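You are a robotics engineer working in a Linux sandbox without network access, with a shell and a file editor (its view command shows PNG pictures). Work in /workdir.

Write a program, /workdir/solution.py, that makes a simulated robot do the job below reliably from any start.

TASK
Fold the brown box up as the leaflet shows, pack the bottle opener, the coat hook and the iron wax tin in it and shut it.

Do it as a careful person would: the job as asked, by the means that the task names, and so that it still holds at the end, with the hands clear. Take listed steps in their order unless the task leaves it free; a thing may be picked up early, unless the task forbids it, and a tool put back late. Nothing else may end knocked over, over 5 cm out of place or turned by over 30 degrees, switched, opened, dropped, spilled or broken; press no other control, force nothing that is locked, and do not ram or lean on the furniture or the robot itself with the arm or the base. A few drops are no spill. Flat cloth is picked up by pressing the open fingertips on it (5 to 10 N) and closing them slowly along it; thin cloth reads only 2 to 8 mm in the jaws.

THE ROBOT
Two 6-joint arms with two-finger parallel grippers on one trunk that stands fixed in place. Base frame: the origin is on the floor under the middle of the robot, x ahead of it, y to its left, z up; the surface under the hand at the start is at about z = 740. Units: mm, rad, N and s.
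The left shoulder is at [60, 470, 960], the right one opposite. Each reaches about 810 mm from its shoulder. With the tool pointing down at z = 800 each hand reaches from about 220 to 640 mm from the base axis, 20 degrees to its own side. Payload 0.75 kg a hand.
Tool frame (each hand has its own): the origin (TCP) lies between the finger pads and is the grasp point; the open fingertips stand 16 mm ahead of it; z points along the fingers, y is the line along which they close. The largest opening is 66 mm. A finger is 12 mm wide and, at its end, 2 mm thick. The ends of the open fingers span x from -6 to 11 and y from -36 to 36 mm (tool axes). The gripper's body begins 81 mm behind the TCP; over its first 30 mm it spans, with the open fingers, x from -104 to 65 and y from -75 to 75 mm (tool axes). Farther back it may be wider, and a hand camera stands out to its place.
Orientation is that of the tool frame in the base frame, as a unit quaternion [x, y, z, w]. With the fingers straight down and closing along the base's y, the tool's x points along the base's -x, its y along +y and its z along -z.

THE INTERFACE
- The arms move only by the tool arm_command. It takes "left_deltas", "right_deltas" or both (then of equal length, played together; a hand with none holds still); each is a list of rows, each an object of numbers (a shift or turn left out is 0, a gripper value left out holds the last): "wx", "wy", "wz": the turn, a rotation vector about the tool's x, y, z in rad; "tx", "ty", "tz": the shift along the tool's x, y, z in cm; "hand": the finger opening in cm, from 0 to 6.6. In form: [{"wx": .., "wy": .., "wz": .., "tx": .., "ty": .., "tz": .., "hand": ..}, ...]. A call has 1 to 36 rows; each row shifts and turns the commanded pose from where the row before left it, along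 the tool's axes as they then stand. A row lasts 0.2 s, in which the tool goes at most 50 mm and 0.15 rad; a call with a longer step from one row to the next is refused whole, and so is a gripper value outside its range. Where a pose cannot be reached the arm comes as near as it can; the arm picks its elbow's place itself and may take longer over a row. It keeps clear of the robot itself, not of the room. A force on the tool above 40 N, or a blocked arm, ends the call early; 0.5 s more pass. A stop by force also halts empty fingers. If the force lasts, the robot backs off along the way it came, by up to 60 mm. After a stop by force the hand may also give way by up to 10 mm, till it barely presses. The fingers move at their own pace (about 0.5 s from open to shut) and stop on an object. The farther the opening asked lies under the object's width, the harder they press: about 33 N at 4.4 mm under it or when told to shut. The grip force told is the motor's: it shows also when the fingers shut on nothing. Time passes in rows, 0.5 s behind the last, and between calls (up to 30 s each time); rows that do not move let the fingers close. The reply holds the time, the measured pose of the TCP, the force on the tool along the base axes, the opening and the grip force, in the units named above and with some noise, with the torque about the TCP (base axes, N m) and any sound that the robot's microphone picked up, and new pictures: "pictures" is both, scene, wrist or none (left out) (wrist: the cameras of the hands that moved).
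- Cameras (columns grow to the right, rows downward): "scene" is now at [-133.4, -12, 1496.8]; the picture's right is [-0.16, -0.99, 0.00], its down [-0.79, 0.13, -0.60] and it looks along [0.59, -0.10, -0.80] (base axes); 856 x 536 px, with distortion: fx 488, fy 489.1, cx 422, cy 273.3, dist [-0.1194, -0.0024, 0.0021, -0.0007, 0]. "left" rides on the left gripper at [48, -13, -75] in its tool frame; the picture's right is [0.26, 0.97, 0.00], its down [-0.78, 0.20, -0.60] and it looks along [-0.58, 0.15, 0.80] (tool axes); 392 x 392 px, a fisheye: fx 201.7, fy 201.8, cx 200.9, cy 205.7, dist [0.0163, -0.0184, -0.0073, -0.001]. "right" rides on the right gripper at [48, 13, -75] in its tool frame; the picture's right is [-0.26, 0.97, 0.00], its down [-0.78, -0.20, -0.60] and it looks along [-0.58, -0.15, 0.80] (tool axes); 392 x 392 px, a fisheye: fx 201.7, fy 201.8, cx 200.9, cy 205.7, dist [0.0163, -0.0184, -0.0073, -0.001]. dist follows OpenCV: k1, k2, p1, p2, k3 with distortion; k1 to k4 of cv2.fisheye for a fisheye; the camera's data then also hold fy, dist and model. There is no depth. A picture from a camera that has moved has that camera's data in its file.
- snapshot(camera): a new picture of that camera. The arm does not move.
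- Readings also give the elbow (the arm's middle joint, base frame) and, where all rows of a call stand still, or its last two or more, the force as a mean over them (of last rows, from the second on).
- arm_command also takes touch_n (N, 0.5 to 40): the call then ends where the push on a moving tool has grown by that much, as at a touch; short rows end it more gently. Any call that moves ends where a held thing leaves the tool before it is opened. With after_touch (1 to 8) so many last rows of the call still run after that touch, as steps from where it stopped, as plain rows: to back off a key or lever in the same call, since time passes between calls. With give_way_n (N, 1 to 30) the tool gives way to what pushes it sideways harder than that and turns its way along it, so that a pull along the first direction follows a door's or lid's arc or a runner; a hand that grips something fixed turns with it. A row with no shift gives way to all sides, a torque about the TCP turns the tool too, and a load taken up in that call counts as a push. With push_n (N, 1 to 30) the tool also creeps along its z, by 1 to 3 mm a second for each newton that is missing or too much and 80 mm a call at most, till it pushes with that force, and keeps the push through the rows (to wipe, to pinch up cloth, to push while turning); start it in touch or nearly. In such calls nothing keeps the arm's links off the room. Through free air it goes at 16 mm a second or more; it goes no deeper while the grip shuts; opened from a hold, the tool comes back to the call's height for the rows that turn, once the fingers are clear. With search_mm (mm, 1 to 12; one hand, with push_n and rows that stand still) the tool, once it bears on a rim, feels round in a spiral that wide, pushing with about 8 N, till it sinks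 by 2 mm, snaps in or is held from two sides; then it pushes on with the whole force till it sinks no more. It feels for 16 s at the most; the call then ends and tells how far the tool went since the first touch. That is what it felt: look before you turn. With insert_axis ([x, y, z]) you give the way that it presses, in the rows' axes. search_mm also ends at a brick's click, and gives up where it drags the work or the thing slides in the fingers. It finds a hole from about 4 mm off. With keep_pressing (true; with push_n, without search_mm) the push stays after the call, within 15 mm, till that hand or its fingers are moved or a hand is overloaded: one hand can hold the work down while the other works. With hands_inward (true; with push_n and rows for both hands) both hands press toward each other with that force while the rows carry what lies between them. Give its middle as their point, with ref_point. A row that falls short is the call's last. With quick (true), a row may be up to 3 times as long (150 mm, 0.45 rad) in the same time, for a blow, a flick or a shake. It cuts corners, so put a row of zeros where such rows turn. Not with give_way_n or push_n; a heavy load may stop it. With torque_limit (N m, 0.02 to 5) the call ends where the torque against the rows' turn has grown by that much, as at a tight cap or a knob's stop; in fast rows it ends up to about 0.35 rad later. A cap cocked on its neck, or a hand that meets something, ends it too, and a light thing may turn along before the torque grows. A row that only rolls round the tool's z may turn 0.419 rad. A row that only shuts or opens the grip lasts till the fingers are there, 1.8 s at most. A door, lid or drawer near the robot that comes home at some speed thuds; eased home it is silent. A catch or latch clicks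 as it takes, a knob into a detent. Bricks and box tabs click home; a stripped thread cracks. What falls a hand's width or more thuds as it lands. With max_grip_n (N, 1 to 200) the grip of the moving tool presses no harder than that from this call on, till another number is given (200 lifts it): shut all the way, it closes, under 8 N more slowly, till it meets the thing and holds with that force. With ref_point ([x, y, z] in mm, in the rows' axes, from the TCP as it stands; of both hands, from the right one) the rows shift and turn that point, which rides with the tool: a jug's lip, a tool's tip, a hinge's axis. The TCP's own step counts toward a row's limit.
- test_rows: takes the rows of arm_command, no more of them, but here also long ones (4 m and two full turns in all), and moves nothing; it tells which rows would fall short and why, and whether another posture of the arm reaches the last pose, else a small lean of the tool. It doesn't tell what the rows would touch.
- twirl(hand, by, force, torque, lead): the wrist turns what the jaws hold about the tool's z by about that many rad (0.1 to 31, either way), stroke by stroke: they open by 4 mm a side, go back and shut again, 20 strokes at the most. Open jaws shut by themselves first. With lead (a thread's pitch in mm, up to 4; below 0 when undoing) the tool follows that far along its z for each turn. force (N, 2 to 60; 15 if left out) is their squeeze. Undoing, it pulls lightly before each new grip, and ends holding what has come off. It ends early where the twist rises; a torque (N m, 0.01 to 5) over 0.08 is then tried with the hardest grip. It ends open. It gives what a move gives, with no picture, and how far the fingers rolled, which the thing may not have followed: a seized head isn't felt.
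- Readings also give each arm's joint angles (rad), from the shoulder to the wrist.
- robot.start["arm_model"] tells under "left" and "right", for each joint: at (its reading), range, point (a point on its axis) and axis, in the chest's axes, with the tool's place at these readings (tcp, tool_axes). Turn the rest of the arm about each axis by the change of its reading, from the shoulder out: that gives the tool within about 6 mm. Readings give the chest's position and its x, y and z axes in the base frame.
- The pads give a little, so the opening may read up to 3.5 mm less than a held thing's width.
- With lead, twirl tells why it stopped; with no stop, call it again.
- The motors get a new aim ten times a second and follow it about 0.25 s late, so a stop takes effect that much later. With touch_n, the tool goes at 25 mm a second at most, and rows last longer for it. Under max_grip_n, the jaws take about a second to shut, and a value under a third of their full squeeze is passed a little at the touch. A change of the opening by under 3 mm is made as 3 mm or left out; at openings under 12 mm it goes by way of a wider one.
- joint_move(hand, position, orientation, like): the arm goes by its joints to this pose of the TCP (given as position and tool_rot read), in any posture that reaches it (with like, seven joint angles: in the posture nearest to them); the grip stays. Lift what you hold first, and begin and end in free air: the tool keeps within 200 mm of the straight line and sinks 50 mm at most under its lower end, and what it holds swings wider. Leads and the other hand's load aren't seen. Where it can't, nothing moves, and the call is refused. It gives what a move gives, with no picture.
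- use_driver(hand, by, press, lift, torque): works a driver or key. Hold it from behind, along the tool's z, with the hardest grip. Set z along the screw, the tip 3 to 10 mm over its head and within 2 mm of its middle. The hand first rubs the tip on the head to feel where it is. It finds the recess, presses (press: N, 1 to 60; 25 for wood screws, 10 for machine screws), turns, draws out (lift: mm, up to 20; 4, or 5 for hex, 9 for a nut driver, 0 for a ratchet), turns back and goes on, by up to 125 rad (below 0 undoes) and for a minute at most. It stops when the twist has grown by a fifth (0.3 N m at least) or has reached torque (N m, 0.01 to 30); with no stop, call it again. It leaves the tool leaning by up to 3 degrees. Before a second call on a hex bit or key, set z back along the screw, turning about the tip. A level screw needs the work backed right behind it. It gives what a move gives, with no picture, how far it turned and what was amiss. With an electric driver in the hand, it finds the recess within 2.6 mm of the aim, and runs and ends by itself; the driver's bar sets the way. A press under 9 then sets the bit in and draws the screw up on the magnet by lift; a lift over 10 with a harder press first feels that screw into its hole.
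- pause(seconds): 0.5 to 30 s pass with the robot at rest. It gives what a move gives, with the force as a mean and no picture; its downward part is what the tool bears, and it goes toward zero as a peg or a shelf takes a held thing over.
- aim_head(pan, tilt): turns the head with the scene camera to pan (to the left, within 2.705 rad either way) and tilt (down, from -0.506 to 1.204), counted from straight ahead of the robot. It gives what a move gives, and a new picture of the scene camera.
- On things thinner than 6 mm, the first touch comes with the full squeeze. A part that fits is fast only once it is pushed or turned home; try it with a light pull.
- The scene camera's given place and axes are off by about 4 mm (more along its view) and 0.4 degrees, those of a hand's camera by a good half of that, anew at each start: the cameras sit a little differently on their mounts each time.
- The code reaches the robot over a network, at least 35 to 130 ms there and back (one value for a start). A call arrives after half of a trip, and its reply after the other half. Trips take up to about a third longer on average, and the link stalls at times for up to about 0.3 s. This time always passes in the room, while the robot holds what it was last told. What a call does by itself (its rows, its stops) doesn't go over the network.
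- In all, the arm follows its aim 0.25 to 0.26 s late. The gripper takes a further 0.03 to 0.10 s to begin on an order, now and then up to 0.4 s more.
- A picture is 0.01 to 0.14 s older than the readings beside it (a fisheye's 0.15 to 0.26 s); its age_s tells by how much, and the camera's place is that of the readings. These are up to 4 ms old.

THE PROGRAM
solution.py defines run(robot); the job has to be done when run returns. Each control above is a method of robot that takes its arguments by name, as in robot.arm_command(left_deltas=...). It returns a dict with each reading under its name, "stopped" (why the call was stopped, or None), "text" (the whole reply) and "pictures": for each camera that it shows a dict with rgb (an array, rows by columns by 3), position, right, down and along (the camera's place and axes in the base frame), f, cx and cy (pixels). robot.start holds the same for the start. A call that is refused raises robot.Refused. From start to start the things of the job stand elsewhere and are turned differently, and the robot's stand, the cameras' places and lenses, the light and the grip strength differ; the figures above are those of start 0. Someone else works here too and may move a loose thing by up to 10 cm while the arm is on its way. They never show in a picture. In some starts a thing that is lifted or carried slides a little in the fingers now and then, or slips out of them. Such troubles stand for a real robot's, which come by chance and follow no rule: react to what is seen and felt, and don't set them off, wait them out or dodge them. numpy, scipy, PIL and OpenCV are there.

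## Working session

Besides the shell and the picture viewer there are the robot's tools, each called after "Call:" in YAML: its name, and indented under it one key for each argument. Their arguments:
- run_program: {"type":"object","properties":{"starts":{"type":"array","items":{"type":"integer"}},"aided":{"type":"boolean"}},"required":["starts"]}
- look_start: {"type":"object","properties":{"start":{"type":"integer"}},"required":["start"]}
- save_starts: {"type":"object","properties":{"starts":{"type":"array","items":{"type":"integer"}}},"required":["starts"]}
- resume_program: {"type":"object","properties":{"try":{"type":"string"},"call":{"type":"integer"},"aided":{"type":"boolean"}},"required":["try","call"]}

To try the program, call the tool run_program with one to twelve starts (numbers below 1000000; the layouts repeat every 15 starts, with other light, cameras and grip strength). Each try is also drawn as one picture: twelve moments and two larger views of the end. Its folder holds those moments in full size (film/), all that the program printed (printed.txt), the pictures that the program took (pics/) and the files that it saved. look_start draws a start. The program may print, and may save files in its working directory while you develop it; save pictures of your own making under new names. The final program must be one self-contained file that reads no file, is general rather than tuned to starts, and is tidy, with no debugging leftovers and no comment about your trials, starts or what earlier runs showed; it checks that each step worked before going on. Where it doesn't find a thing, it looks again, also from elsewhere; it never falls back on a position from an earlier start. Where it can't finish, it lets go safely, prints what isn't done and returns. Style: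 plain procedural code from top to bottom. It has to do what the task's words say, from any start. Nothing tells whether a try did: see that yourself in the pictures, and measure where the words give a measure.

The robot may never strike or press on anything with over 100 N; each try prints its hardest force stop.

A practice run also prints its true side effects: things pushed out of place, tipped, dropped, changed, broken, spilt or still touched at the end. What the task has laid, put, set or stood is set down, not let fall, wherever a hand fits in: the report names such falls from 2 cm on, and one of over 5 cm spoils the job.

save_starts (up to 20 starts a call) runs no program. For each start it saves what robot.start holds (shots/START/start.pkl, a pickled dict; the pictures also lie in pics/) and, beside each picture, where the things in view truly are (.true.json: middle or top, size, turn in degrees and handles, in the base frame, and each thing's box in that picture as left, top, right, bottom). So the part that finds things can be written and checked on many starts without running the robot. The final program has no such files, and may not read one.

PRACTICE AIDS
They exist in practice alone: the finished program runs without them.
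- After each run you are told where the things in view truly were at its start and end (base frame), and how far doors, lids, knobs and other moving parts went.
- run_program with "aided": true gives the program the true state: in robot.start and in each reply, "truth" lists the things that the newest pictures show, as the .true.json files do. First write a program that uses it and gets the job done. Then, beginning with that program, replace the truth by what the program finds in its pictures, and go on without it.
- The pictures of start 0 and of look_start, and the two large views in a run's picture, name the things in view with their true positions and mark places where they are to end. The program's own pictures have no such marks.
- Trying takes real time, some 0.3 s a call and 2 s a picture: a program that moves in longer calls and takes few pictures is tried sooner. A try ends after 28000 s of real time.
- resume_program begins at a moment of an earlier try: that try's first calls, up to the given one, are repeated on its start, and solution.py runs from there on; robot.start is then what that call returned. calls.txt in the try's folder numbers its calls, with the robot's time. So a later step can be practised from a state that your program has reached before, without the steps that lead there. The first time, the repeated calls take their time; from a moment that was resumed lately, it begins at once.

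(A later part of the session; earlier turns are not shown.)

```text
truly, at the end (base frame, mm): brown box middle [347.0, 44.0, 741.0], turned 0.0 degrees; brown box inside top [347.0, 46.0, 743.0], turned 0.0 degrees; coat hook middle [374.0, 49.0, 752.0], turned -89.0 degrees; iron wax tin middle [349.0, 26.0, 752.0], turned 100.0 degrees; brown box back wall middle [347.0, 122.0, 766.0], turned to 87.7 degrees (shut 90.0, open 0.0); brown box left back ear middle [282.0, 117.0, 766.0], turned to 90.6 degrees (shut 90.0, open 0.0); brown box right back ear middle [411.0, 118.0, 766.0], turned to 90.6 degrees (shut 90.0, open 0.0); brown box lid middle [347.0, 51.0, 788.0], turned to 94.5 degrees (shut 90.0, open 0.0); brown box wall top middle [348.0, -29.0, 791.0], turned to 80.8 degrees (shut 90.0, open 0.0); brown box left lid wing middle [260.0, 48.0, 769.0], turned to 89.6 degrees (shut 90.0, open 0.0); brown box front wall middle [348.0, -32.0, 766.0], turned to 89.5 degrees (shut 90.0, open 0.0); brown box right lid wing middle [434.0, 50.0, 769.0], turned to 90.2 degrees (shut 90.0, open 0.0); brown box left side middle [256.0, 44.0, 766.0], turned to 89.7 degrees (shut 90.0, open 0.0); brown box inner wall middle [348.0, -25.0, 767.0], turned to 98.2 degrees (shut 90.0, open 0.0); brown box right side middle [439.0, 45.0, 766.0], turned to 89.7 degrees (shut 90.0, open 0.0); brown box lid flap middle [348.0, -21.0, 765.0], turned to 85.3 degrees (shut 90.0, open 0.0)
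truly, parts that move: brown box back wall turns from 90 (shut) to 0 (open) degrees: -0 at the start, -1 to 90.6 on the way, 87.7 at the end; brown box left back ear turns from 90 (shut) to 0 (open) degrees: 0 at the start, -24.2 to 158.9 on the way, 90.6 at the end; brown box left side turns from 90 (shut) to 0 (open) degrees: 0 at the start, 0 to 146.4 on the way, 89.7 at the end; brown box lid turns from 90 (shut) to 0 (open) degrees: 0 at the start, -3.1 to 94.5 on the way, 94.5 at the end; brown box left lid wing turns from 90 (shut) to 0 (open) degrees: 0 at the start, 0 to 151.4 on the way, 89.6 at the end; brown box right back ear turns from 90 (shut) to 0 (open) degrees: 0 at the start, -30 to 157.1 on the way, 90.6 at the end; brown box front wall turns from 90 (shut) to 0 (open) degrees: -0 at the start, -2.3 to 90.5 on the way, 89.5 at the end; brown box right side turns from 90 (shut) to 0 (open) degrees: 0 at the start, 0 to 147.3 on the way, 89.7 at the end
The box is folded, packed and shut.

start 66: the program ran to its end; ended at 1206 s after 653 calls; force stops 0; side effects: none; picture: runs/097_start66/film.png
truly, at the start (base frame, mm): brown box middle [399.0, 69.0, 741.0], turned 5.0 degrees; bottle opener middle [433.0, -167.0, 748.0], turned 175.0 degrees; brown box inside top [398.0, 71.0, 743.0], turned 5.0 degrees; coat hook middle [636.0, -250.0, 749.0], turned 56.0 degrees; iron wax tin middle [413.0, -251.0, 749.0], turned -52.0 degrees; brown box left back ear middle [274.0, 159.0, 741.0], turned to 0.0 degrees (shut 90.0, open 0.0); brown box back wall middle [390.0, 170.0, 741.0], turned to -0.0 degrees (shut 90.0, open 0.0); brown box left side middle [283.0, 59.0, 741.0], turned to 0.0 degrees (shut 90.0, open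 0.0); brown box left lid wing middle [276.0, 260.0, 741.0], turned to 0.0 degrees (shut 90.0, open 0.0); brown box lid middle [382.0, 265.0, 741.0], turned to 0.0 degrees (shut 90.0, open 0.0); brown box inner wall middle [412.0, -87.0, 741.0], turned to -0.0 degrees (shut 90.0, open 0.0); brown box front wall middle [407.0, -32.0, 741.0], turned to -0.0 degrees (shut 90.0, open 0.0); brown box left front ear middle [292.0, -43.0, 741.0], turned to -0.0 degrees (shut 90.0, open 0.0); brown box right back ear middle [506.0, 179.0, 741.0], turned to 0.0 degrees (shut 90.0, open 0.0); brown box right side middle [514.0, 79.0, 741.0], turned to 0.0 degrees (shut 90.0, open 0.0); brown box wall top middle [410.0, -60.0, 741.0], turned to -0.0 degrees (shut 90.0, open 0.0)
truly, at the end (base frame, mm): brown box middle [345.0, 38.0, 741.0], turned 0.0 degrees; bottle opener middle [297.0, 38.0, 751.0], turned 91.0 degrees; brown box inside top [345.0, 39.0, 743.0], turned 0.0 degrees; brown box back wall middle [345.0, 115.0, 766.0], turned to 87.6 degrees (shut 90.0, open 0.0); brown box left back ear middle [280.0, 111.0, 766.0], turned to 90.5 degrees (shut 90.0, open 0.0); brown box right back ear middle [409.0, 111.0, 766.0], turned to 90.5 degrees (shut 90.0, open 0.0); brown box lid middle [345.0, 45.0, 789.0], turned to 93.8 degrees (shut 90.0, open 0.0); brown box wall top middle [345.0, -36.0, 791.0], turned to 82.2 degrees (shut 90.0, open 0.0); brown box left lid wing middle [258.0, 42.0, 770.0], turned to 90.5 degrees (shut 90.0, open 0.0); brown box front wall middle [345.0, -39.0, 766.0], turned to 89.5 degrees (shut 90.0, open 0.0); brown box right lid wing middle [431.0, 42.0, 770.0], turned to 90.7 degrees (shut 90.0, open 0.0); brown box left side middle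 [253.0, 38.0, 766.0], turned to 89.7 degrees (shut 90.0, open 0.0); brown box inner wall middle [345.0, -32.0, 767.0], turned to 96.9 degrees (shut 90.0, open 0.0); scrap tray middle [477.0, -730.0, 752.0], turned -90.0 degrees; brown box right side middle [436.0, 38.0, 766.0], turned to 89.7 degrees (shut 90.0, open 0.0)
truly, parts that move: brown box left back ear turns from 90 (shut) to 0 (open) degrees: 0 at the start, -27.9 to 156.8 on the way, 90.5 at the end; brown box back wall turns from 90 (shut) to 0 (open) degrees: -0 at the start, -1 to 90.6 on the way, 87.6 at the end; brown box left side turns from 90 (shut) to 0 (open) degrees: 0 at the start, 0 to 146.6 on the way, 89.7 at the end; brown box left lid wing turns from 90 (shut) to 0 (open) degrees: 0 at the start, -0.1 to 152.9 on the way, 90.5 at the end; brown box lid turns from 90 (shut) to 0 (open) degrees: 0 at the start, -1.4 to 93.8 on the way, 93.8 at the end; brown box inner wall turns from 90 (shut) to 0 (open) degrees: -0 at the start, -1.2 to 110 on the way, 96.9 at the end; brown box front wall turns from 90 (shut) to 0 (open) degrees: -0 at the start, -4 to 90.6 on the way, 89.5 at the end; brown box left front ear turns from 90 (shut) to 0 (open) degrees: -0 at the start, -27.9 to 147.8 on the way, 89.6 at the end
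The box is folded, packed and shut.

start 67: the program ran to its end; ended at 1231 s after 645 calls; force stops 0; side effects: none; picture: runs/097_start67/film.png
truly, at the start (base frame, mm): brown box middle [323.0, 109.0, 741.0], turned 2.0 degrees; bottle opener middle [255.0, -104.0, 748.0], turned 165.0 degrees; brown box inside top [323.0, 111.0, 743.0], turned 2.0 degrees; coat hook middle [462.0, -233.0, 749.0], turned 172.0 degrees; iron wax tin middle [338.0, -226.0, 749.0], turned -113.0 degrees; brown box inner wall middle [328.0, -47.0, 741.0], turned to -0.0 degrees (shut 90.0, open 0.0); brown box back wall middle [320.0, 211.0, 741.0], turned to -0.0 degrees (shut 90.0, open 0.0); brown box right side middle [439.0, 113.0, 741.0], turned to 0.0 degrees (shut 90.0, open 0.0); brown box front wall middle [326.0, 8.0, 741.0], turned to -0.0 degrees (shut 90.0, open 0.0); brown box wall top middle [327.0, -20.0, 741.0], turned to -0.0 degrees (shut 90.0, open 0.0); brown box left side middle [207.0, 106.0, 741.0], turned to 0.0 degrees (shut 90.0, open 0.0); brown box right back ear middle [436.0, 214.0, 741.0], turned to 0.0 degrees (shut 90.0, open 0.0); brown box right front ear middle [442.0, 11.0, 741.0], turned to -0.0 degrees (shut 90.0, open 0.0); brown box left back ear middle [204.0, 206.0, 741.0], turned to 0.0 degrees (shut 90.0, open 0.0); brown box left front ear middle [211.0, 3.0, 741.0], turned to -0.0 degrees (shut 90.0, open 0.0); brown box lid middle [317.0, 306.0, 741.0], turned to 0.0 degrees (shut 90.0, open 0.0)
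truly, at the end (base frame, mm): brown box middle [350.0, 40.0, 741.0], turned 0.0 degrees; bottle opener middle [301.0, 42.0, 751.0], turned 90.0 degrees; brown box inside top [350.0, 42.0, 743.0], turned 0.0 degrees; coat hook middle [376.0, 43.0, 752.0], turned -90.0 degrees; iron wax tin middle [349.0, 22.0, 752.0], turned -22.0 degrees; brown box back wall middle [351.0, 118.0, 766.0], turned to 87.7 degrees (shut 90.0, open 0.0); brown box left back ear middle [287.0, 114.0, 766.0], turned to 90.5 degrees (shut 90.0, open 0.0); scrap tray middle [377.0, -680.0, 752.0], turned -90.0 degrees; brown box right back ear middle [415.0, 113.0, 766.0], turned to 90.5 degrees (shut 90.0, open 0.0); brown box lid middle [350.0, 47.0, 788.0], turned to 94.3 degrees (shut 90.0, open 0.0); brown box wall top middle [350.0, -33.0, 791.0], turned to 80.9 degrees (shut 90.0, open 0.0); brown box left lid wing middle [263.0, 45.0, 769.0], turned to 90.7 degrees (shut 90.0, open 0.0); brown box front wall middle [350.0, -37.0, 766.0], turned to 89.5 degrees (shut 90.0, open 0.0); brown box left side middle [259.0, 41.0, 766.0], turned to 89.7 degrees (shut 90.0, open 0.0); brown box right lid wing middle [437.0, 44.0, 769.0], turned to 90.5 degrees (shut 90.0, open 0.0); brown box inner wall middle [350.0, -29.0, 767.0], turned to 98.2 degrees (shut 90.0, open 0.0)
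truly, parts that move: brown box inner wall turns from 90 (shut) to 0 (open) degrees: -0 at the start, -0.9 to 109 on the way, 98.2 at the end; brown box back wall turns from 90 (shut) to 0 (open) degrees: -0 at the start, -0.9 to 90.6 on the way, 87.7 at the end; brown box right side turns from 90 (shut) to 0 (open) degrees: 0 at the start, 0 to 143.9 on the way, 89.7 at the end; brown box front wall turns from 90 (shut) to 0 (open) degrees: -0 at the start, -1.5 to 90.6 on the way, 89.5 at the end; brown box wall top turns from 90 (shut) to 0 (open) degrees: -0 at the start, -0.2 to 98.5 on the way, 80.9 at the end; brown box left side turns from 90 (shut) to 0 (open) degrees: 0 at the start, 0 to 146.9 on the way, 89.7 at the end; brown box right back ear turns from 90 (shut) to 0 (open) degrees: 0 at the start, -17.3 to 157.2 on the way, 90.5 at the end; brown box right front ear turns from 90 (shut) to 0 (open) degrees: -0 at the start, -17 to 147.9 on the way, 89.6 at the end
The box is folded, packed and shut.

start 68: the program ran to its end; ended at 1194 s after 647 calls; force stops 0; side effects: none; picture: runs/097_start68/film.png
truly, at the start (base frame, mm): brown box middle [441.0, 164.0, 741.0], turned 0.0 degrees; bottle opener middle [375.0, -138.0, 748.0], turned 12.0 degrees; brown box inside top [441.0, 166.0, 743.0], turned 0.0 degrees; coat hook middle [643.0, -240.0, 749.0], turned 4.0 degrees; iron wax tin middle [375.0, -242.0, 749.0], turned -61.0 degrees; brown box left side middle [325.0, 164.0, 741.0], turned to 0.0 degrees (shut 90.0, open 0.0); brown box left front ear middle [326.0, 61.0, 741.0], turned to -0.0 degrees (shut 90.0, open 0.0); brown box left back ear middle [325.0, 264.0, 741.0], turned to 0.0 degrees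 (shut 90.0, open 0.0); brown box front wall middle [442.0, 63.0, 741.0], turned to -0.0 degrees (shut 90.0, open 0.0); brown box back wall middle [441.0, 266.0, 741.0], turned to -0.0 degrees (shut 90.0, open 0.0); brown box wall top middle [442.0, 35.0, 741.0], turned to -0.0 degrees (shut 90.0, open 0.0); brown box inner wall middle [442.0, 8.0, 741.0], turned to -0.0 degrees (shut 90.0, open 0.0); brown box left lid wing middle [334.0, 364.0, 741.0], turned to 0.0 degrees (shut 90.0, open 0.0); brown box right side middle [557.0, 165.0, 741.0], turned to 0.0 degrees (shut 90.0, open 0.0); brown box lid middle [440.0, 362.0, 741.0], turned to 0.0 degrees (shut 90.0, open 0.0); brown box right front ear middle [558.0, 63.0, 741.0], turned to -0.0 degrees (shut 90.0, open 0.0)
truly, at the end (base frame, mm): brown box middle [342.0, 38.0, 741.0], turned 0.0 degrees; bottle opener middle [294.0, 40.0, 751.0], turned 90.0 degrees; brown box inside top [342.0, 40.0, 743.0], turned 0.0 degrees; iron wax tin middle [343.0, 19.0, 752.0], turned 29.0 degrees; brown box back wall middle [343.0, 116.0, 766.0], turned to 87.7 degrees (shut 90.0, open 0.0); scrap tray middle [477.0, -630.0, 752.0], turned -90.0 degrees; brown box left back ear middle [278.0, 111.0, 766.0], turned to 91.2 degrees (shut 90.0, open 0.0); brown box right back ear middle [407.0, 111.0, 766.0], turned to 91.2 degrees (shut 90.0, open 0.0); brown box lid middle [342.0, 45.0, 788.0], turned to 94.2 degrees (shut 90.0, open 0.0); brown box wall top middle [342.0, -35.0, 791.0], turned to 81.7 degrees (shut 90.0, open 0.0); brown box front wall middle [342.0, -38.0, 766.0], turned to 89.5 degrees (shut 90.0, open 0.0); brown box inner wall middle [342.0, -31.0, 767.0], turned to 97.4 degrees (shut 90.0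, open 0.0); brown box left lid wing middle [255.0, 43.0, 769.0], turned to 90.0 degrees (shut 90.0, open 0.0); brown box left front ear middle [280.0, -35.0, 766.0], turned to 89.6 degrees (shut 90.0, open 0.0); brown box lid flap middle [342.0, -27.0, 766.0], turned to 85.6 degrees (shut 90.0, open 0.0); brown box right lid wing middle [429.0, 43.0, 769.0], turned to 90.6 degrees (shut 90.0, open 0.0)
truly, parts that move: brown box left side turns from 90 (shut) to 0 (open) degrees: 0 at the start, 0 to 146.7 on the way, 89.6 at the end; brown box left front ear turns from 90 (shut) to 0 (open) degrees: -0 at the start, -27.9 to 147.1 on the way, 89.6 at the end; brown box left back ear turns from 90 (shut) to 0 (open) degrees: 0 at the start, -27.9 to 157.1 on the way, 91.2 at the end; brown box front wall turns from 90 (shut) to 0 (open) degrees: -0 at the start, -0.6 to 90.6 on the way, 89.5 at the end; brown box back wall turns from 90 (shut) to 0 (open) degrees: -0 at the start, -0.6 to 90.6 on the way, 87.7 at the end; brown box wall top turns from 90 (shut) to 0 (open) degrees: -0 at the start, -0.2 to 98 on the way, 81.7 at the end; brown box inner wall turns from 90 (shut) to 0 (open) degrees: -0 at the start, -1 to 107.7 on the way, 97.4 at the end; brown box left lid wing turns from 90 (shut) to 0 (open) degrees: 0 at the start, 0 to 152.1 on the way, 90 at the end
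The box is folded, packed and shut.
```

```bash
cd /workdir && cat dev/ends.py && python3 dev/ends.py pics/ends_097.png runs/097_start* && for d in runs/097_start*; do echo $d $(cat $d/printed.txt | tr '\n' '|'); done; cmp solution.py dev/final_097.py && echo same
```

```text
"""usage: ends.py out runs...  For each try: the last look into the box and the last scene picture."""
import sys, glob, os
from PIL import Image, ImageDraw
out, runs = sys.argv[1], sys.argv[2:]
W = Image.new('RGB', (1500, 250 * ((len(runs) + 1) // 2)))
for j, r in enumerate(runs):
    key = lambda p: int(os.path.basename(p).split('_')[0])
    hand = Image.open(max(glob.glob(r + '/pics/*_right.png'), key=key)).convert('RGB').rotate(180).crop((46, 92, 346, 392)).resize((250, 250), Image.LANCZOS)
    scene = Image.open(max(glob.glob(r + '/pics/*_scene.png'), key=key)).convert('RGB').crop((300, 120, 700, 350)).resize((435, 250), Image.LANCZOS)
    x, y = 750 * (j % 2), 250 * (j // 2)
    W.paste(hand, (x, y)); W.paste(scene, (x + 255, y))
    ImageDraw.Draw(W).text((x + 260, y + 3), os.path.basename(r), fill=(255, 255, 0))
W.save(out)
runs/097_start57 The box is folded, packed and shut.|
runs/097_start58 The box is folded, packed and shut.|
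runs/097_start59 The box is folded, packed and shut.|
runs/097_start60 The box is folded, packed and shut.|
runs/097_start61 The box is folded, packed and shut.|
runs/097_start62 The box is folded, packed and shut.|
runs/097_start63 The box is folded, packed and shut.|
runs/097_start64 The box is folded, packed and shut.|
runs/097_start65 The box is folded, packed and shut.|
runs/097_start66 The box is folded, packed and shut.|
runs/097_start67 The box is folded, packed and shut.|
runs/097_start68 The box is folded, packed and shut.|
same
```

View /workdir/pics/ends_097.png

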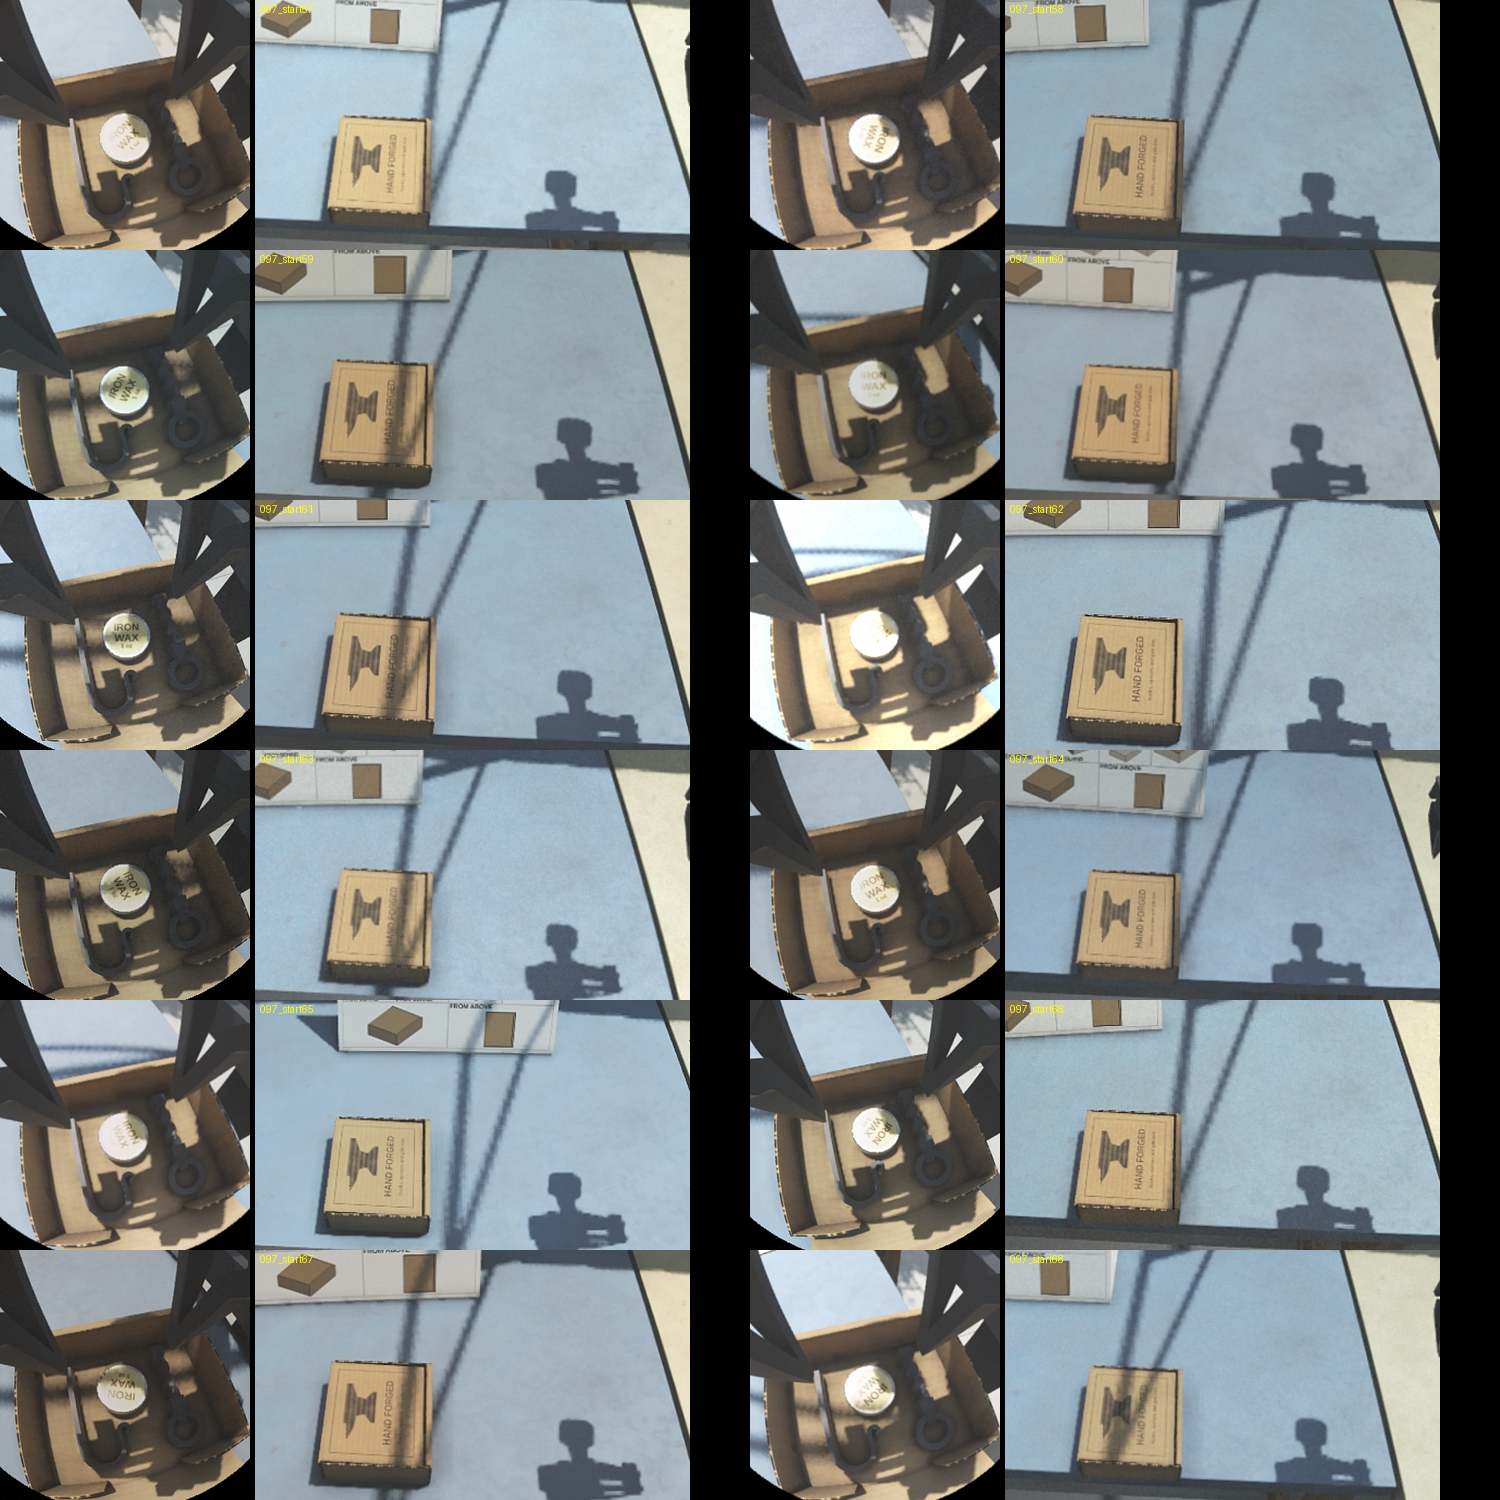

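```bash
cd /workdir && head -5 runs/097_start57/calls.txt | cut -c1-250; ls runs/097_start57; for d in runs/097_start*; do echo $d $(grep -c "left the tool" $d/calls.txt) $(grep -ci "stop" $d/calls.txt) $(grep -ci "thud" $d/calls.txt) $(grep -c joint_move $d/calls.txt) $(ls $d/pics/*_right.png | wc -l); done
```

```text
1 2.0 s joint_move
2 3.2 s joint_move
3 4.4 s aim_head
4 4.5 s snapshot
5 5.8 s pause
calls.txt
film
film.png
pics
printed.txt
solution.py
runs/097_start57 0 0 0 8 14
runs/097_start58 0 0 0 12 15
runs/097_start59 0 0 0 6 14
runs/097_start60 0 0 0 6 14
runs/097_start61 0 0 0 8 15
runs/097_start62 0 0 0 8 14
runs/097_start63 0 0 0 6 14
runs/097_start64 0 0 0 6 16
runs/097_start65 0 0 0 6 16
runs/097_start66 0 0 0 4 15
runs/097_start67 0 0 0 6 14
runs/097_start68 0 0 0 4 15
```

Call:
run_program:
  starts: [69,70,71,72,73,74,75,76,77,78,79,80]
  aided: false

```text
start 69: the program ran to its end; ended at 1233 s after 663 calls; force stops 0; side effects: none; picture: runs/098_start69/film.png
truly, at the start (base frame, mm): brown box middle [410.0, 57.0, 741.0], turned 7.0 degrees; bottle opener middle [505.0, -203.0, 748.0], turned -104.0 degrees; brown box inside top [410.0, 58.0, 743.0], turned 7.0 degrees; coat hook middle [374.0, -240.0, 749.0], turned 39.0 degrees; iron wax tin middle [659.0, -203.0, 749.0], turned 107.0 degrees; brown box left back ear middle [283.0, 143.0, 741.0], turned to 0.0 degrees (shut 90.0, open 0.0); brown box left side middle [295.0, 43.0, 741.0], turned to 0.0 degrees (shut 90.0, open 0.0); brown box back wall middle [398.0, 157.0, 741.0], turned to -0.0 degrees (shut 90.0, open 0.0); brown box left lid wing middle [281.0, 243.0, 741.0], turned to 0.0 degrees (shut 90.0, open 0.0); brown box lid middle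 [387.0, 253.0, 741.0], turned to 0.0 degrees (shut 90.0, open 0.0); brown box left front ear middle [308.0, -59.0, 741.0], turned to -0.0 degrees (shut 90.0, open 0.0); brown box front wall middle [423.0, -44.0, 741.0], turned to -0.0 degrees (shut 90.0, open 0.0); brown box right back ear middle [513.0, 171.0, 741.0], turned to 0.0 degrees (shut 90.0, open 0.0); brown box right side middle [526.0, 71.0, 741.0], turned to 0.0 degrees (shut 90.0, open 0.0); brown box wall top middle [426.0, -72.0, 741.0], turned to -0.0 degrees (shut 90.0, open 0.0); brown box inner wall middle [429.0, -99.0, 741.0], turned to -0.0 degrees (shut 90.0, open 0.0)
truly, at the end (base frame, mm): brown box middle [339.0, 35.0, 741.0], turned -1.0 degrees; bottle opener middle [290.0, 37.0, 751.0], turned 89.0 degrees; brown box inside top [339.0, 37.0, 743.0], turned -1.0 degrees; coat hook middle [365.0, 39.0, 752.0], turned -90.0 degrees; brown box back wall middle [340.0, 113.0, 766.0], turned to 87.7 degrees (shut 90.0, open 0.0); brown box left back ear middle [276.0, 108.0, 766.0], turned to 91.1 degrees (shut 90.0, open 0.0); brown box right back ear middle [404.0, 107.0, 766.0], turned to 91.1 degrees (shut 90.0, open 0.0); brown box lid middle [339.0, 42.0, 788.0], turned to 94.3 degrees (shut 90.0, open 0.0); brown box wall top middle [338.0, -39.0, 791.0], turned to 80.1 degrees (shut 90.0, open 0.0); brown box left lid wing middle [252.0, 41.0, 769.0], turned to 90.5 degrees (shut 90.0, open 0.0); brown box front wall middle [338.0, -42.0, 766.0], turned to 89.5 degrees (shut 90.0, open 0.0); brown box right lid wing middle [426.0, 38.0, 769.0], turned to 91.1 degrees (shut 90.0, open 0.0); brown box left side middle [248.0, 36.0, 766.0], turned to 89.8 degrees (shut 90.0, open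 0.0); brown box inner wall middle [338.0, -35.0, 768.0], turned to 98.9 degrees (shut 90.0, open 0.0); scrap tray middle [477.0, -730.0, 752.0], turned -90.0 degrees; brown box right side middle [431.0, 34.0, 766.0], turned to 89.8 degrees (shut 90.0, open 0.0)
truly, parts that move: brown box left back ear turns from 90 (shut) to 0 (open) degrees: 0 at the start, -22.5 to 158.4 on the way, 91.1 at the end; brown box left side turns from 90 (shut) to 0 (open) degrees: 0 at the start, 0 to 145.9 on the way, 89.8 at the end; brown box back wall turns from 90 (shut) to 0 (open) degrees: -0 at the start, -0.9 to 90.7 on the way, 87.7 at the end; brown box left lid wing turns from 90 (shut) to 0 (open) degrees: 0 at the start, -0.1 to 152.9 on the way, 90.5 at the end; brown box lid turns from 90 (shut) to 0 (open) degrees: 0 at the start, -1.3 to 94.3 on the way, 94.3 at the end; brown box left front ear turns from 90 (shut) to 0 (open) degrees: -0 at the start, -22.1 to 147.8 on the way, 89.6 at the end; brown box front wall turns from 90 (shut) to 0 (open) degrees: -0 at the start, -1.6 to 90.6 on the way, 89.5 at the end; brown box right back ear turns from 90 (shut) to 0 (open) degrees: 0 at the start, -21.7 to 156.2 on the way, 91.1 at the end
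The box is folded, packed and shut.

start 70: the program ran to its end; ended at 1206 s after 643 calls; force stops 0; side effects: none; picture: runs/098_start70/film.png
truly, at the start (base frame, mm): brown box middle [406.0, 96.0, 741.0], turned 34.0 degrees; bottle opener middle [322.0, -144.0, 748.0], turned 157.0 degrees; brown box inside top [405.0, 97.0, 743.0], turned 34.0 degrees; coat hook middle [400.0, -255.0, 749.0], turned -89.0 degrees; iron wax tin middle [521.0, -321.0, 749.0], turned 31.0 degrees; brown box left front ear middle [367.0, -54.0, 741.0], turned to -0.0 degrees (shut 90.0, open 0.0); brown box left side middle [310.0, 31.0, 741.0], turned to 0.0 degrees (shut 90.0, open 0.0); brown box left back ear middle [254.0, 115.0, 741.0], turned to 0.0 degrees (shut 90.0, open 0.0); brown box back wall middle [350.0, 180.0, 741.0], turned to -0.0 degrees (shut 90.0, open 0.0); brown box inner wall middle [493.0, -35.0, 741.0], turned to -0.0 degrees (shut 90.0, open 0.0); brown box wall top middle [478.0, -12.0, 741.0], turned to -0.0 degrees (shut 90.0, open 0.0); brown box front wall middle [462.0, 11.0, 741.0], turned to -0.0 degrees (shut 90.0, open 0.0); brown box left lid wing middle [207.0, 204.0, 741.0], turned to 0.0 degrees (shut 90.0, open 0.0); brown box lid middle [297.0, 260.0, 741.0], turned to -0.0 degrees (shut 90.0, open 0.0); brown box right side middle [503.0, 160.0, 741.0], turned to 0.0 degrees (shut 90.0, open 0.0); brown box right back ear middle [447.0, 244.0, 741.0], turned to 0.0 degrees (shut 90.0, open 0.0)
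truly, at the end (base frame, mm): brown box middle [340.0, 35.0, 741.0], turned 0.0 degrees; bottle opener middle [290.0, 36.0, 751.0], turned 90.0 degrees; brown box inside top [340.0, 36.0, 743.0], turned 0.0 degrees; brown box back wall middle [340.0, 112.0, 766.0], turned to 87.7 degrees (shut 90.0, open 0.0); brown box left back ear middle [276.0, 107.0, 766.0], turned to 91.2 degrees (shut 90.0, open 0.0); brown box right back ear middle [404.0, 107.0, 766.0], turned to 91.2 degrees (shut 90.0, open 0.0); scrap tray middle [427.0, -680.0, 752.0], turned -90.0 degrees; brown box lid middle [340.0, 42.0, 790.0], turned to 92.9 degrees (shut 90.0, open 0.0); brown box wall top middle [340.0, -39.0, 791.0], turned to 81.5 degrees (shut 90.0, open 0.0); brown box front wall middle [340.0, -42.0, 766.0], turned to 89.5 degrees (shut 90.0, open 0.0); brown box left lid wing middle [253.0, 39.0, 771.0], turned to 91.3 degrees (shut 90.0, open 0.0); brown box left front ear middle [277.0, -39.0, 766.0], turned to 89.6 degrees (shut 90.0, open 0.0); brown box inner wall middle [340.0, -35.0, 767.0], turned to 97.6 degrees (shut 90.0, open 0.0); brown box right lid wing middle [427.0, 39.0, 771.0], turned to 89.8 degrees (shut 90.0, open 0.0); brown box lid flap middle [340.0, -31.0, 769.0], turned to 86.9 degrees (shut 90.0, open 0.0); brown box left side middle [248.0, 35.0, 766.0], turned to 89.6 degrees (shut 90.0, open 0.0)
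truly, parts that move: brown box left front ear turns from 90 (shut) to 0 (open) degrees: -0 at the start, -24.4 to 147.8 on the way, 89.6 at the end; brown box left side turns from 90 (shut) to 0 (open) degrees: 0 at the start, 0 to 146.6 on the way, 89.6 at the end; brown box left back ear turns from 90 (shut) to 0 (open) degrees: 0 at the start, -24.7 to 158.1 on the way, 91.2 at the end; brown box back wall turns from 90 (shut) to 0 (open) degrees: -0 at the start, -0.2 to 90.6 on the way, 87.7 at the end; brown box inner wall turns from 90 (shut) to 0 (open) degrees: -0 at the start, -0.9 to 109.3 on the way, 97.6 at the end; brown box wall top turns from 90 (shut) to 0 (open) degrees: -0 at the start, -0.2 to 98.3 on the way, 81.5 at the end; brown box front wall turns from 90 (shut) to 0 (open) degrees: -0 at the start, -1.9 to 90.6 on the way, 89.5 at the end; brown box left lid wing turns from 90 (shut) to 0 (open) degrees: 0 at the start, 0 to 154.3 on the way, 91.3 at the end
The box is folded, packed and shut.

start 71: the program ran to its end; ended at 1296 s after 702 calls; force stops 0; side effects: none; picture: runs/098_start71/film.png
truly, at the start (base frame, mm): brown box middle [424.0, 92.0, 741.0], turned -15.0 degrees; bottle opener middle [414.0, -218.0, 748.0], turned 165.0 degrees; brown box inside top [424.0, 93.0, 743.0], turned -15.0 degrees; coat hook middle [531.0, -126.0, 749.0], turned 5.0 degrees; iron wax tin middle [593.0, -215.0, 749.0], turned 67.0 degrees; brown box left side middle [312.0, 123.0, 741.0], turned to 0.0 degrees (shut 90.0, open 0.0); brown box left front ear middle [284.0, 24.0, 741.0], turned to -0.0 degrees (shut 90.0, open 0.0); brown box front wall middle [397.0, -6.0, 741.0], turned to -0.0 degrees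 (shut 90.0, open 0.0); brown box wall top middle [389.0, -33.0, 741.0], turned to -0.0 degrees (shut 90.0, open 0.0); brown box inner wall middle [382.0, -59.0, 741.0], turned to 0.0 degrees (shut 90.0, open 0.0); brown box left back ear middle [339.0, 220.0, 741.0], turned to 0.0 degrees (shut 90.0, open 0.0); brown box back wall middle [451.0, 189.0, 741.0], turned to -0.0 degrees (shut 90.0, open 0.0); brown box right side middle [536.0, 61.0, 741.0], turned to 0.0 degrees (shut 90.0, open 0.0); brown box right front ear middle [508.0, -38.0, 741.0], turned to -0.0 degrees (shut 90.0, open 0.0); brown box right back ear middle [562.0, 158.0, 741.0], turned to 0.0 degrees (shut 90.0, open 0.0); brown box left lid wing middle [375.0, 313.0, 741.0], turned to 0.0 degrees (shut 90.0, open 0.0)
truly, at the end (base frame, mm): brown box middle [339.0, 39.0, 741.0], turned 0.0 degrees; brown box inside top [339.0, 41.0, 743.0], turned 0.0 degrees; scrap tray middle [427.0, -630.0, 752.0], turned -90.0 degrees; brown box back wall middle [339.0, 116.0, 766.0], turned to 87.7 degrees (shut 90.0, open 0.0); brown box left back ear middle [275.0, 112.0, 766.0], turned to 91.0 degrees (shut 90.0, open 0.0); brown box right back ear middle [403.0, 111.0, 766.0], turned to 90.9 degrees (shut 90.0, open 0.0); brown box lid middle [339.0, 46.0, 788.0], turned to 94.2 degrees (shut 90.0, open 0.0); brown box wall top middle [338.0, -35.0, 791.0], turned to 81.1 degrees (shut 90.0, open 0.0); brown box front wall middle [338.0, -38.0, 766.0], turned to 89.5 degrees (shut 90.0, open 0.0); brown box left lid wing middle [252.0, 44.0, 769.0], turned to 91.2 degrees (shut 90.0, open 0.0); brown box inner wall middle [338.0, -31.0, 767.0], turned to 98.0 degrees (shut 90.0, open 0.0);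 brown box left front ear middle [276.0, -34.0, 766.0], turned to 89.6 degrees (shut 90.0, open 0.0); brown box lid flap middle [338.0, -26.0, 766.0], turned to 85.6 degrees (shut 90.0, open 0.0); brown box left side middle [247.0, 40.0, 766.0], turned to 89.7 degrees (shut 90.0, open 0.0); brown box right lid wing middle [426.0, 43.0, 769.0], turned to 89.6 degrees (shut 90.0, open 0.0); brown box right side middle [430.0, 38.0, 766.0], turned to 89.7 degrees (shut 90.0, open 0.0)
truly, parts that move: brown box left side turns from 90 (shut) to 0 (open) degrees: 0 at the start, 0 to 145.1 on the way, 89.7 at the end; brown box left front ear turns from 90 (shut) to 0 (open) degrees: -0 at the start, -20 to 147.5 on the way, 89.6 at the end; brown box front wall turns from 90 (shut) to 0 (open) degrees: -0 at the start, -1.7 to 90.7 on the way, 89.5 at the end; brown box wall top turns from 90 (shut) to 0 (open) degrees: -0 at the start, -0.2 to 98.5 on the way, 81.1 at the end; brown box inner wall turns from 90 (shut) to 0 (open) degrees: 0 at the start, -1.3 to 109.1 on the way, 98 at the end; brown box left back ear turns from 90 (shut) to 0 (open) degrees: 0 at the start, -20.3 to 158.1 on the way, 91 at the end; brown box back wall turns from 90 (shut) to 0 (open) degrees: -0 at the start, -0.9 to 90.6 on the way, 87.7 at the end; brown box right side turns from 90 (shut) to 0 (open) degrees: 0 at the start, 0 to 143.6 on the way, 89.7 at the end
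The box is folded, packed and shut.

start 72: the program ran to its end; ended at 1321 s after 716 calls; force stops 0; side effects: none; picture: runs/098_start72/film.png
truly, at the start (base frame, mm): brown box middle [431.0, 54.0, 741.0], turned 4.0 degrees; bottle opener middle [628.0, -167.0, 748.0], turned 15.0 degrees; brown box inside top [431.0, 56.0, 743.0], turned 4.0 degrees; coat hook middle [582.0, -328.0, 749.0], turned -23.0 degrees; iron wax tin middle [488.0, -208.0, 749.0], turned 119.0 degrees; brown box left side middle [315.0, 45.0, 741.0], turned to 0.0 degrees (shut 90.0, open 0.0); brown box left front ear middle [323.0, -57.0, 741.0], turned to -0.0 degrees (shut 90.0, open 0.0); brown box left back ear middle [307.0, 146.0, 741.0], turned to 0.0 degrees (shut 90.0, open 0.0); brown box inner wall middle [443.0, -102.0, 741.0], turned to -0.0 degrees (shut 90.0, open 0.0); brown box wall top middle [441.0, -75.0, 741.0], turned to -0.0 degrees (shut 90.0, open 0.0); brown box front wall middle [439.0, -47.0, 741.0], turned to -0.0 degrees (shut 90.0, open 0.0); brown box back wall middle [423.0, 155.0, 741.0], turned to -0.0 degrees (shut 90.0, open 0.0); brown box left lid wing middle [310.0, 246.0, 741.0], turned to 0.0 degrees (shut 90.0, open 0.0); brown box lid middle [416.0, 251.0, 741.0], turned to 0.0 degrees (shut 90.0, open 0.0); brown box right front ear middle [554.0, -39.0, 741.0], turned to -0.0 degrees (shut 90.0, open 0.0); brown box right side middle [547.0, 63.0, 741.0], turned to 0.0 degrees (shut 90.0, open 0.0)
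truly, at the end (base frame, mm): brown box middle [343.0, 39.0, 741.0], turned 0.0 degrees; brown box inside top [343.0, 41.0, 743.0], turned 0.0 degrees; iron wax tin middle [344.0, 20.0, 752.0], turned -150.0 degrees; brown box back wall middle [343.0, 117.0, 766.0], turned to 87.8 degrees (shut 90.0, open 0.0); brown box left back ear middle [279.0, 112.0, 766.0], turned to 91.6 degrees (shut 90.0, open 0.0); brown box right back ear middle [407.0, 112.0, 766.0], turned to 91.6 degrees (shut 90.0, open 0.0); brown box lid middle [343.0, 46.0, 788.0], turned to 94.2 degrees (shut 90.0, open 0.0); brown box wall top middle [343.0, -34.0, 791.0], turned to 81.1 degrees (shut 90.0, open 0.0); brown box left lid wing middle [256.0, 43.0, 769.0], turned to 90.3 degrees (shut 90.0, open 0.0); brown box front wall middle [343.0, -38.0, 766.0], turned to 89.5 degrees (shut 90.0, open 0.0); brown box right lid wing middle [430.0, 44.0, 769.0], turned to 90.7 degrees (shut 90.0, open 0.0); brown box left side middle [252.0, 39.0, 766.0], turned to 89.7 degrees (shut 90.0, open 0.0); brown box inner wall middle [343.0, -31.0, 767.0], turned to 98.0 degrees (shut 90.0, open 0.0); scrap tray middle [477.0, -730.0, 752.0], turned -90.0 degrees; brown box lid flap middle [343.0, -26.0, 765.0], turned to 85.6 degrees (shut 90.0, open 0.0); brown box right side middle [435.0, 39.0, 766.0], turned to 89.7 degrees (shut 90.0, open 0.0)
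truly, parts that move: brown box left side turns from 90 (shut) to 0 (open) degrees: 0 at the start, 0 to 146.6 on the way, 89.7 at the end; brown box left front ear turns from 90 (shut) to 0 (open) degrees: -0 at the start, -24.5 to 147.4 on the way, 89.6 at the end; brown box left back ear turns from 90 (shut) to 0 (open) degrees: 0 at the start, -24.9 to 157.7 on the way, 91.6 at the end; brown box inner wall turns from 90 (shut) to 0 (open) degrees: -0 at the start, -1.4 to 107.2 on the way, 98 at the end; brown box wall top turns from 90 (shut) to 0 (open) degrees: -0 at the start, -0.2 to 98.4 on the way, 81.1 at the end; brown box front wall turns from 90 (shut) to 0 (open) degrees: -0 at the start, -2.1 to 90.6 on the way, 89.5 at the end; brown box back wall turns from 90 (shut) to 0 (open) degrees: -0 at the start, -1 to 90.7 on the way, 87.8 at the end; brown box left lid wing turns from 90 (shut) to 0 (open) degrees: 0 at the start, 0 to 152.5 on the way, 90.3 at the end
The box is folded, packed and shut.

start 73: the program ran to its end; ended at 1228 s after 666 calls; force stops 0; side effects: none; picture: runs/098_start73/film.png
truly, at the start (base frame, mm): brown box middle [413.0, 79.0, 741.0], turned 10.0 degrees; bottle opener middle [403.0, -243.0, 748.0], turned 6.0 degrees; brown box inside top [413.0, 81.0, 743.0], turned 10.0 degrees; coat hook middle [646.0, -157.0, 749.0], turned 73.0 degrees; iron wax tin middle [570.0, -294.0, 749.0], turned -35.0 degrees; brown box left side middle [299.0, 59.0, 741.0], turned to 0.0 degrees (shut 90.0, open 0.0); brown box left back ear middle [281.0, 158.0, 741.0], turned to 0.0 degrees (shut 90.0, open 0.0); brown box back wall middle [395.0, 179.0, 741.0], turned to -0.0 degrees (shut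 90.0, open 0.0); brown box left front ear middle [317.0, -42.0, 741.0], turned to -0.0 degrees (shut 90.0, open 0.0); brown box front wall middle [431.0, -20.0, 741.0], turned to -0.0 degrees (shut 90.0, open 0.0); brown box wall top middle [436.0, -48.0, 741.0], turned to -0.0 degrees (shut 90.0, open 0.0); brown box inner wall middle [441.0, -75.0, 741.0], turned to -0.0 degrees (shut 90.0, open 0.0); brown box right side middle [528.0, 100.0, 741.0], turned to 0.0 degrees (shut 90.0, open 0.0); brown box left lid wing middle [274.0, 258.0, 741.0], turned to 0.0 degrees (shut 90.0, open 0.0); brown box lid middle [378.0, 273.0, 741.0], turned to 0.0 degrees (shut 90.0, open 0.0); brown box right back ear middle [510.0, 199.0, 741.0], turned to 0.0 degrees (shut 90.0, open 0.0)
truly, at the end (base frame, mm): brown box middle [343.0, 37.0, 741.0], turned 0.0 degrees; bottle opener middle [295.0, 41.0, 751.0], turned 89.0 degrees; brown box inside top [343.0, 39.0, 743.0], turned 0.0 degrees; coat hook middle [371.0, 42.0, 752.0], turned -89.0 degrees; brown box back wall middle [343.0, 115.0, 766.0], turned to 87.8 degrees (shut 90.0, open 0.0); brown box left back ear middle [279.0, 110.0, 766.0], turned to 91.6 degrees (shut 90.0, open 0.0); brown box right back ear middle [408.0, 110.0, 766.0], turned to 91.6 degrees (shut 90.0, open 0.0); brown box lid middle [343.0, 44.0, 788.0], turned to 94.0 degrees (shut 90.0, open 0.0); brown box wall top middle [343.0, -36.0, 791.0], turned to 80.3 degrees (shut 90.0, open 0.0); brown box front wall middle [343.0, -39.0, 766.0], turned to 89.5 degrees (shut 90.0, open 0.0); brown box left lid wing middle [256.0, 42.0, 769.0], turned to 90.3 degrees (shut 90.0, open 0.0); brown box inner wall middle [343.0, -32.0, 768.0],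 turned to 98.7 degrees (shut 90.0, open 0.0); brown box right lid wing middle [430.0, 41.0, 769.0], turned to 90.9 degrees (shut 90.0, open 0.0); brown box left side middle [251.0, 38.0, 766.0], turned to 89.7 degrees (shut 90.0, open 0.0); scrap tray middle [477.0, -730.0, 752.0], turned -90.0 degrees; brown box lid flap middle [343.0, -28.0, 766.0], turned to 85.8 degrees (shut 90.0, open 0.0)
truly, parts that move: brown box left side turns from 90 (shut) to 0 (open) degrees: 0 at the start, 0 to 147.1 on the way, 89.7 at the end; brown box left back ear turns from 90 (shut) to 0 (open) degrees: 0 at the start, -28.9 to 159 on the way, 91.6 at the end; brown box back wall turns from 90 (shut) to 0 (open) degrees: -0 at the start, -0.9 to 90.7 on the way, 87.8 at the end; brown box left front ear turns from 90 (shut) to 0 (open) degrees: -0 at the start, -29 to 146.9 on the way, 89.6 at the end; brown box front wall turns from 90 (shut) to 0 (open) degrees: -0 at the start, -1.6 to 90.6 on the way, 89.5 at the end; brown box wall top turns from 90 (shut) to 0 (open) degrees: -0 at the start, -0.2 to 98.4 on the way, 80.3 at the end; brown box inner wall turns from 90 (shut) to 0 (open) degrees: -0 at the start, -1.5 to 109.6 on the way, 98.7 at the end; brown box right side turns from 90 (shut) to 0 (open) degrees: 0 at the start, 0 to 146.4 on the way, 89.7 at the end
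The box is folded, packed and shut.

start 74: the program ran to its end; ended at 1190 s after 647 calls; force stops 0; side effects: none; picture: runs/098_start74/film.png
truly, at the start (base frame, mm): brown box middle [431.0, 166.0, 741.0], turned 5.0 degrees; bottle opener middle [318.0, -108.0, 748.0], turned -123.0 degrees; brown box inside top [431.0, 168.0, 743.0], turned 5.0 degrees; coat hook middle [366.0, -299.0, 749.0], turned 46.0 degrees; iron wax tin middle [504.0, -215.0, 749.0], turned 140.0 degrees; brown box left front ear middle [323.0, 55.0, 741.0], turned to -0.0 degrees (shut 90.0, open 0.0); brown box left side middle [315.0, 157.0, 741.0], turned to 0.0 degrees (shut 90.0, open 0.0); brown box front wall middle [439.0, 65.0, 741.0], turned to -0.0 degrees (shut 90.0, open 0.0); brown box wall top middle [441.0, 37.0, 741.0], turned to -0.0 degrees (shut 90.0, open 0.0); brown box inner wall middle [443.0, 10.0, 741.0], turned to 0.0 degrees (shut 90.0, open 0.0); brown box left back ear middle [307.0, 257.0, 741.0], turned to 0.0 degrees (shut 90.0, open 0.0); brown box back wall middle [423.0, 267.0, 741.0], turned to -0.0 degrees (shut 90.0, open 0.0); brown box right front ear middle [555.0, 73.0, 741.0], turned to -0.0 degrees (shut 90.0, open 0.0); brown box right side middle [546.0, 175.0, 741.0], turned to 0.0 degrees (shut 90.0, open 0.0); brown box left lid wing middle [309.0, 357.0, 741.0], turned to 0.0 degrees (shut 90.0, open 0.0); brown box right back ear middle [538.0, 276.0, 741.0], turned to 0.0 degrees (shut 90.0, open 0.0)
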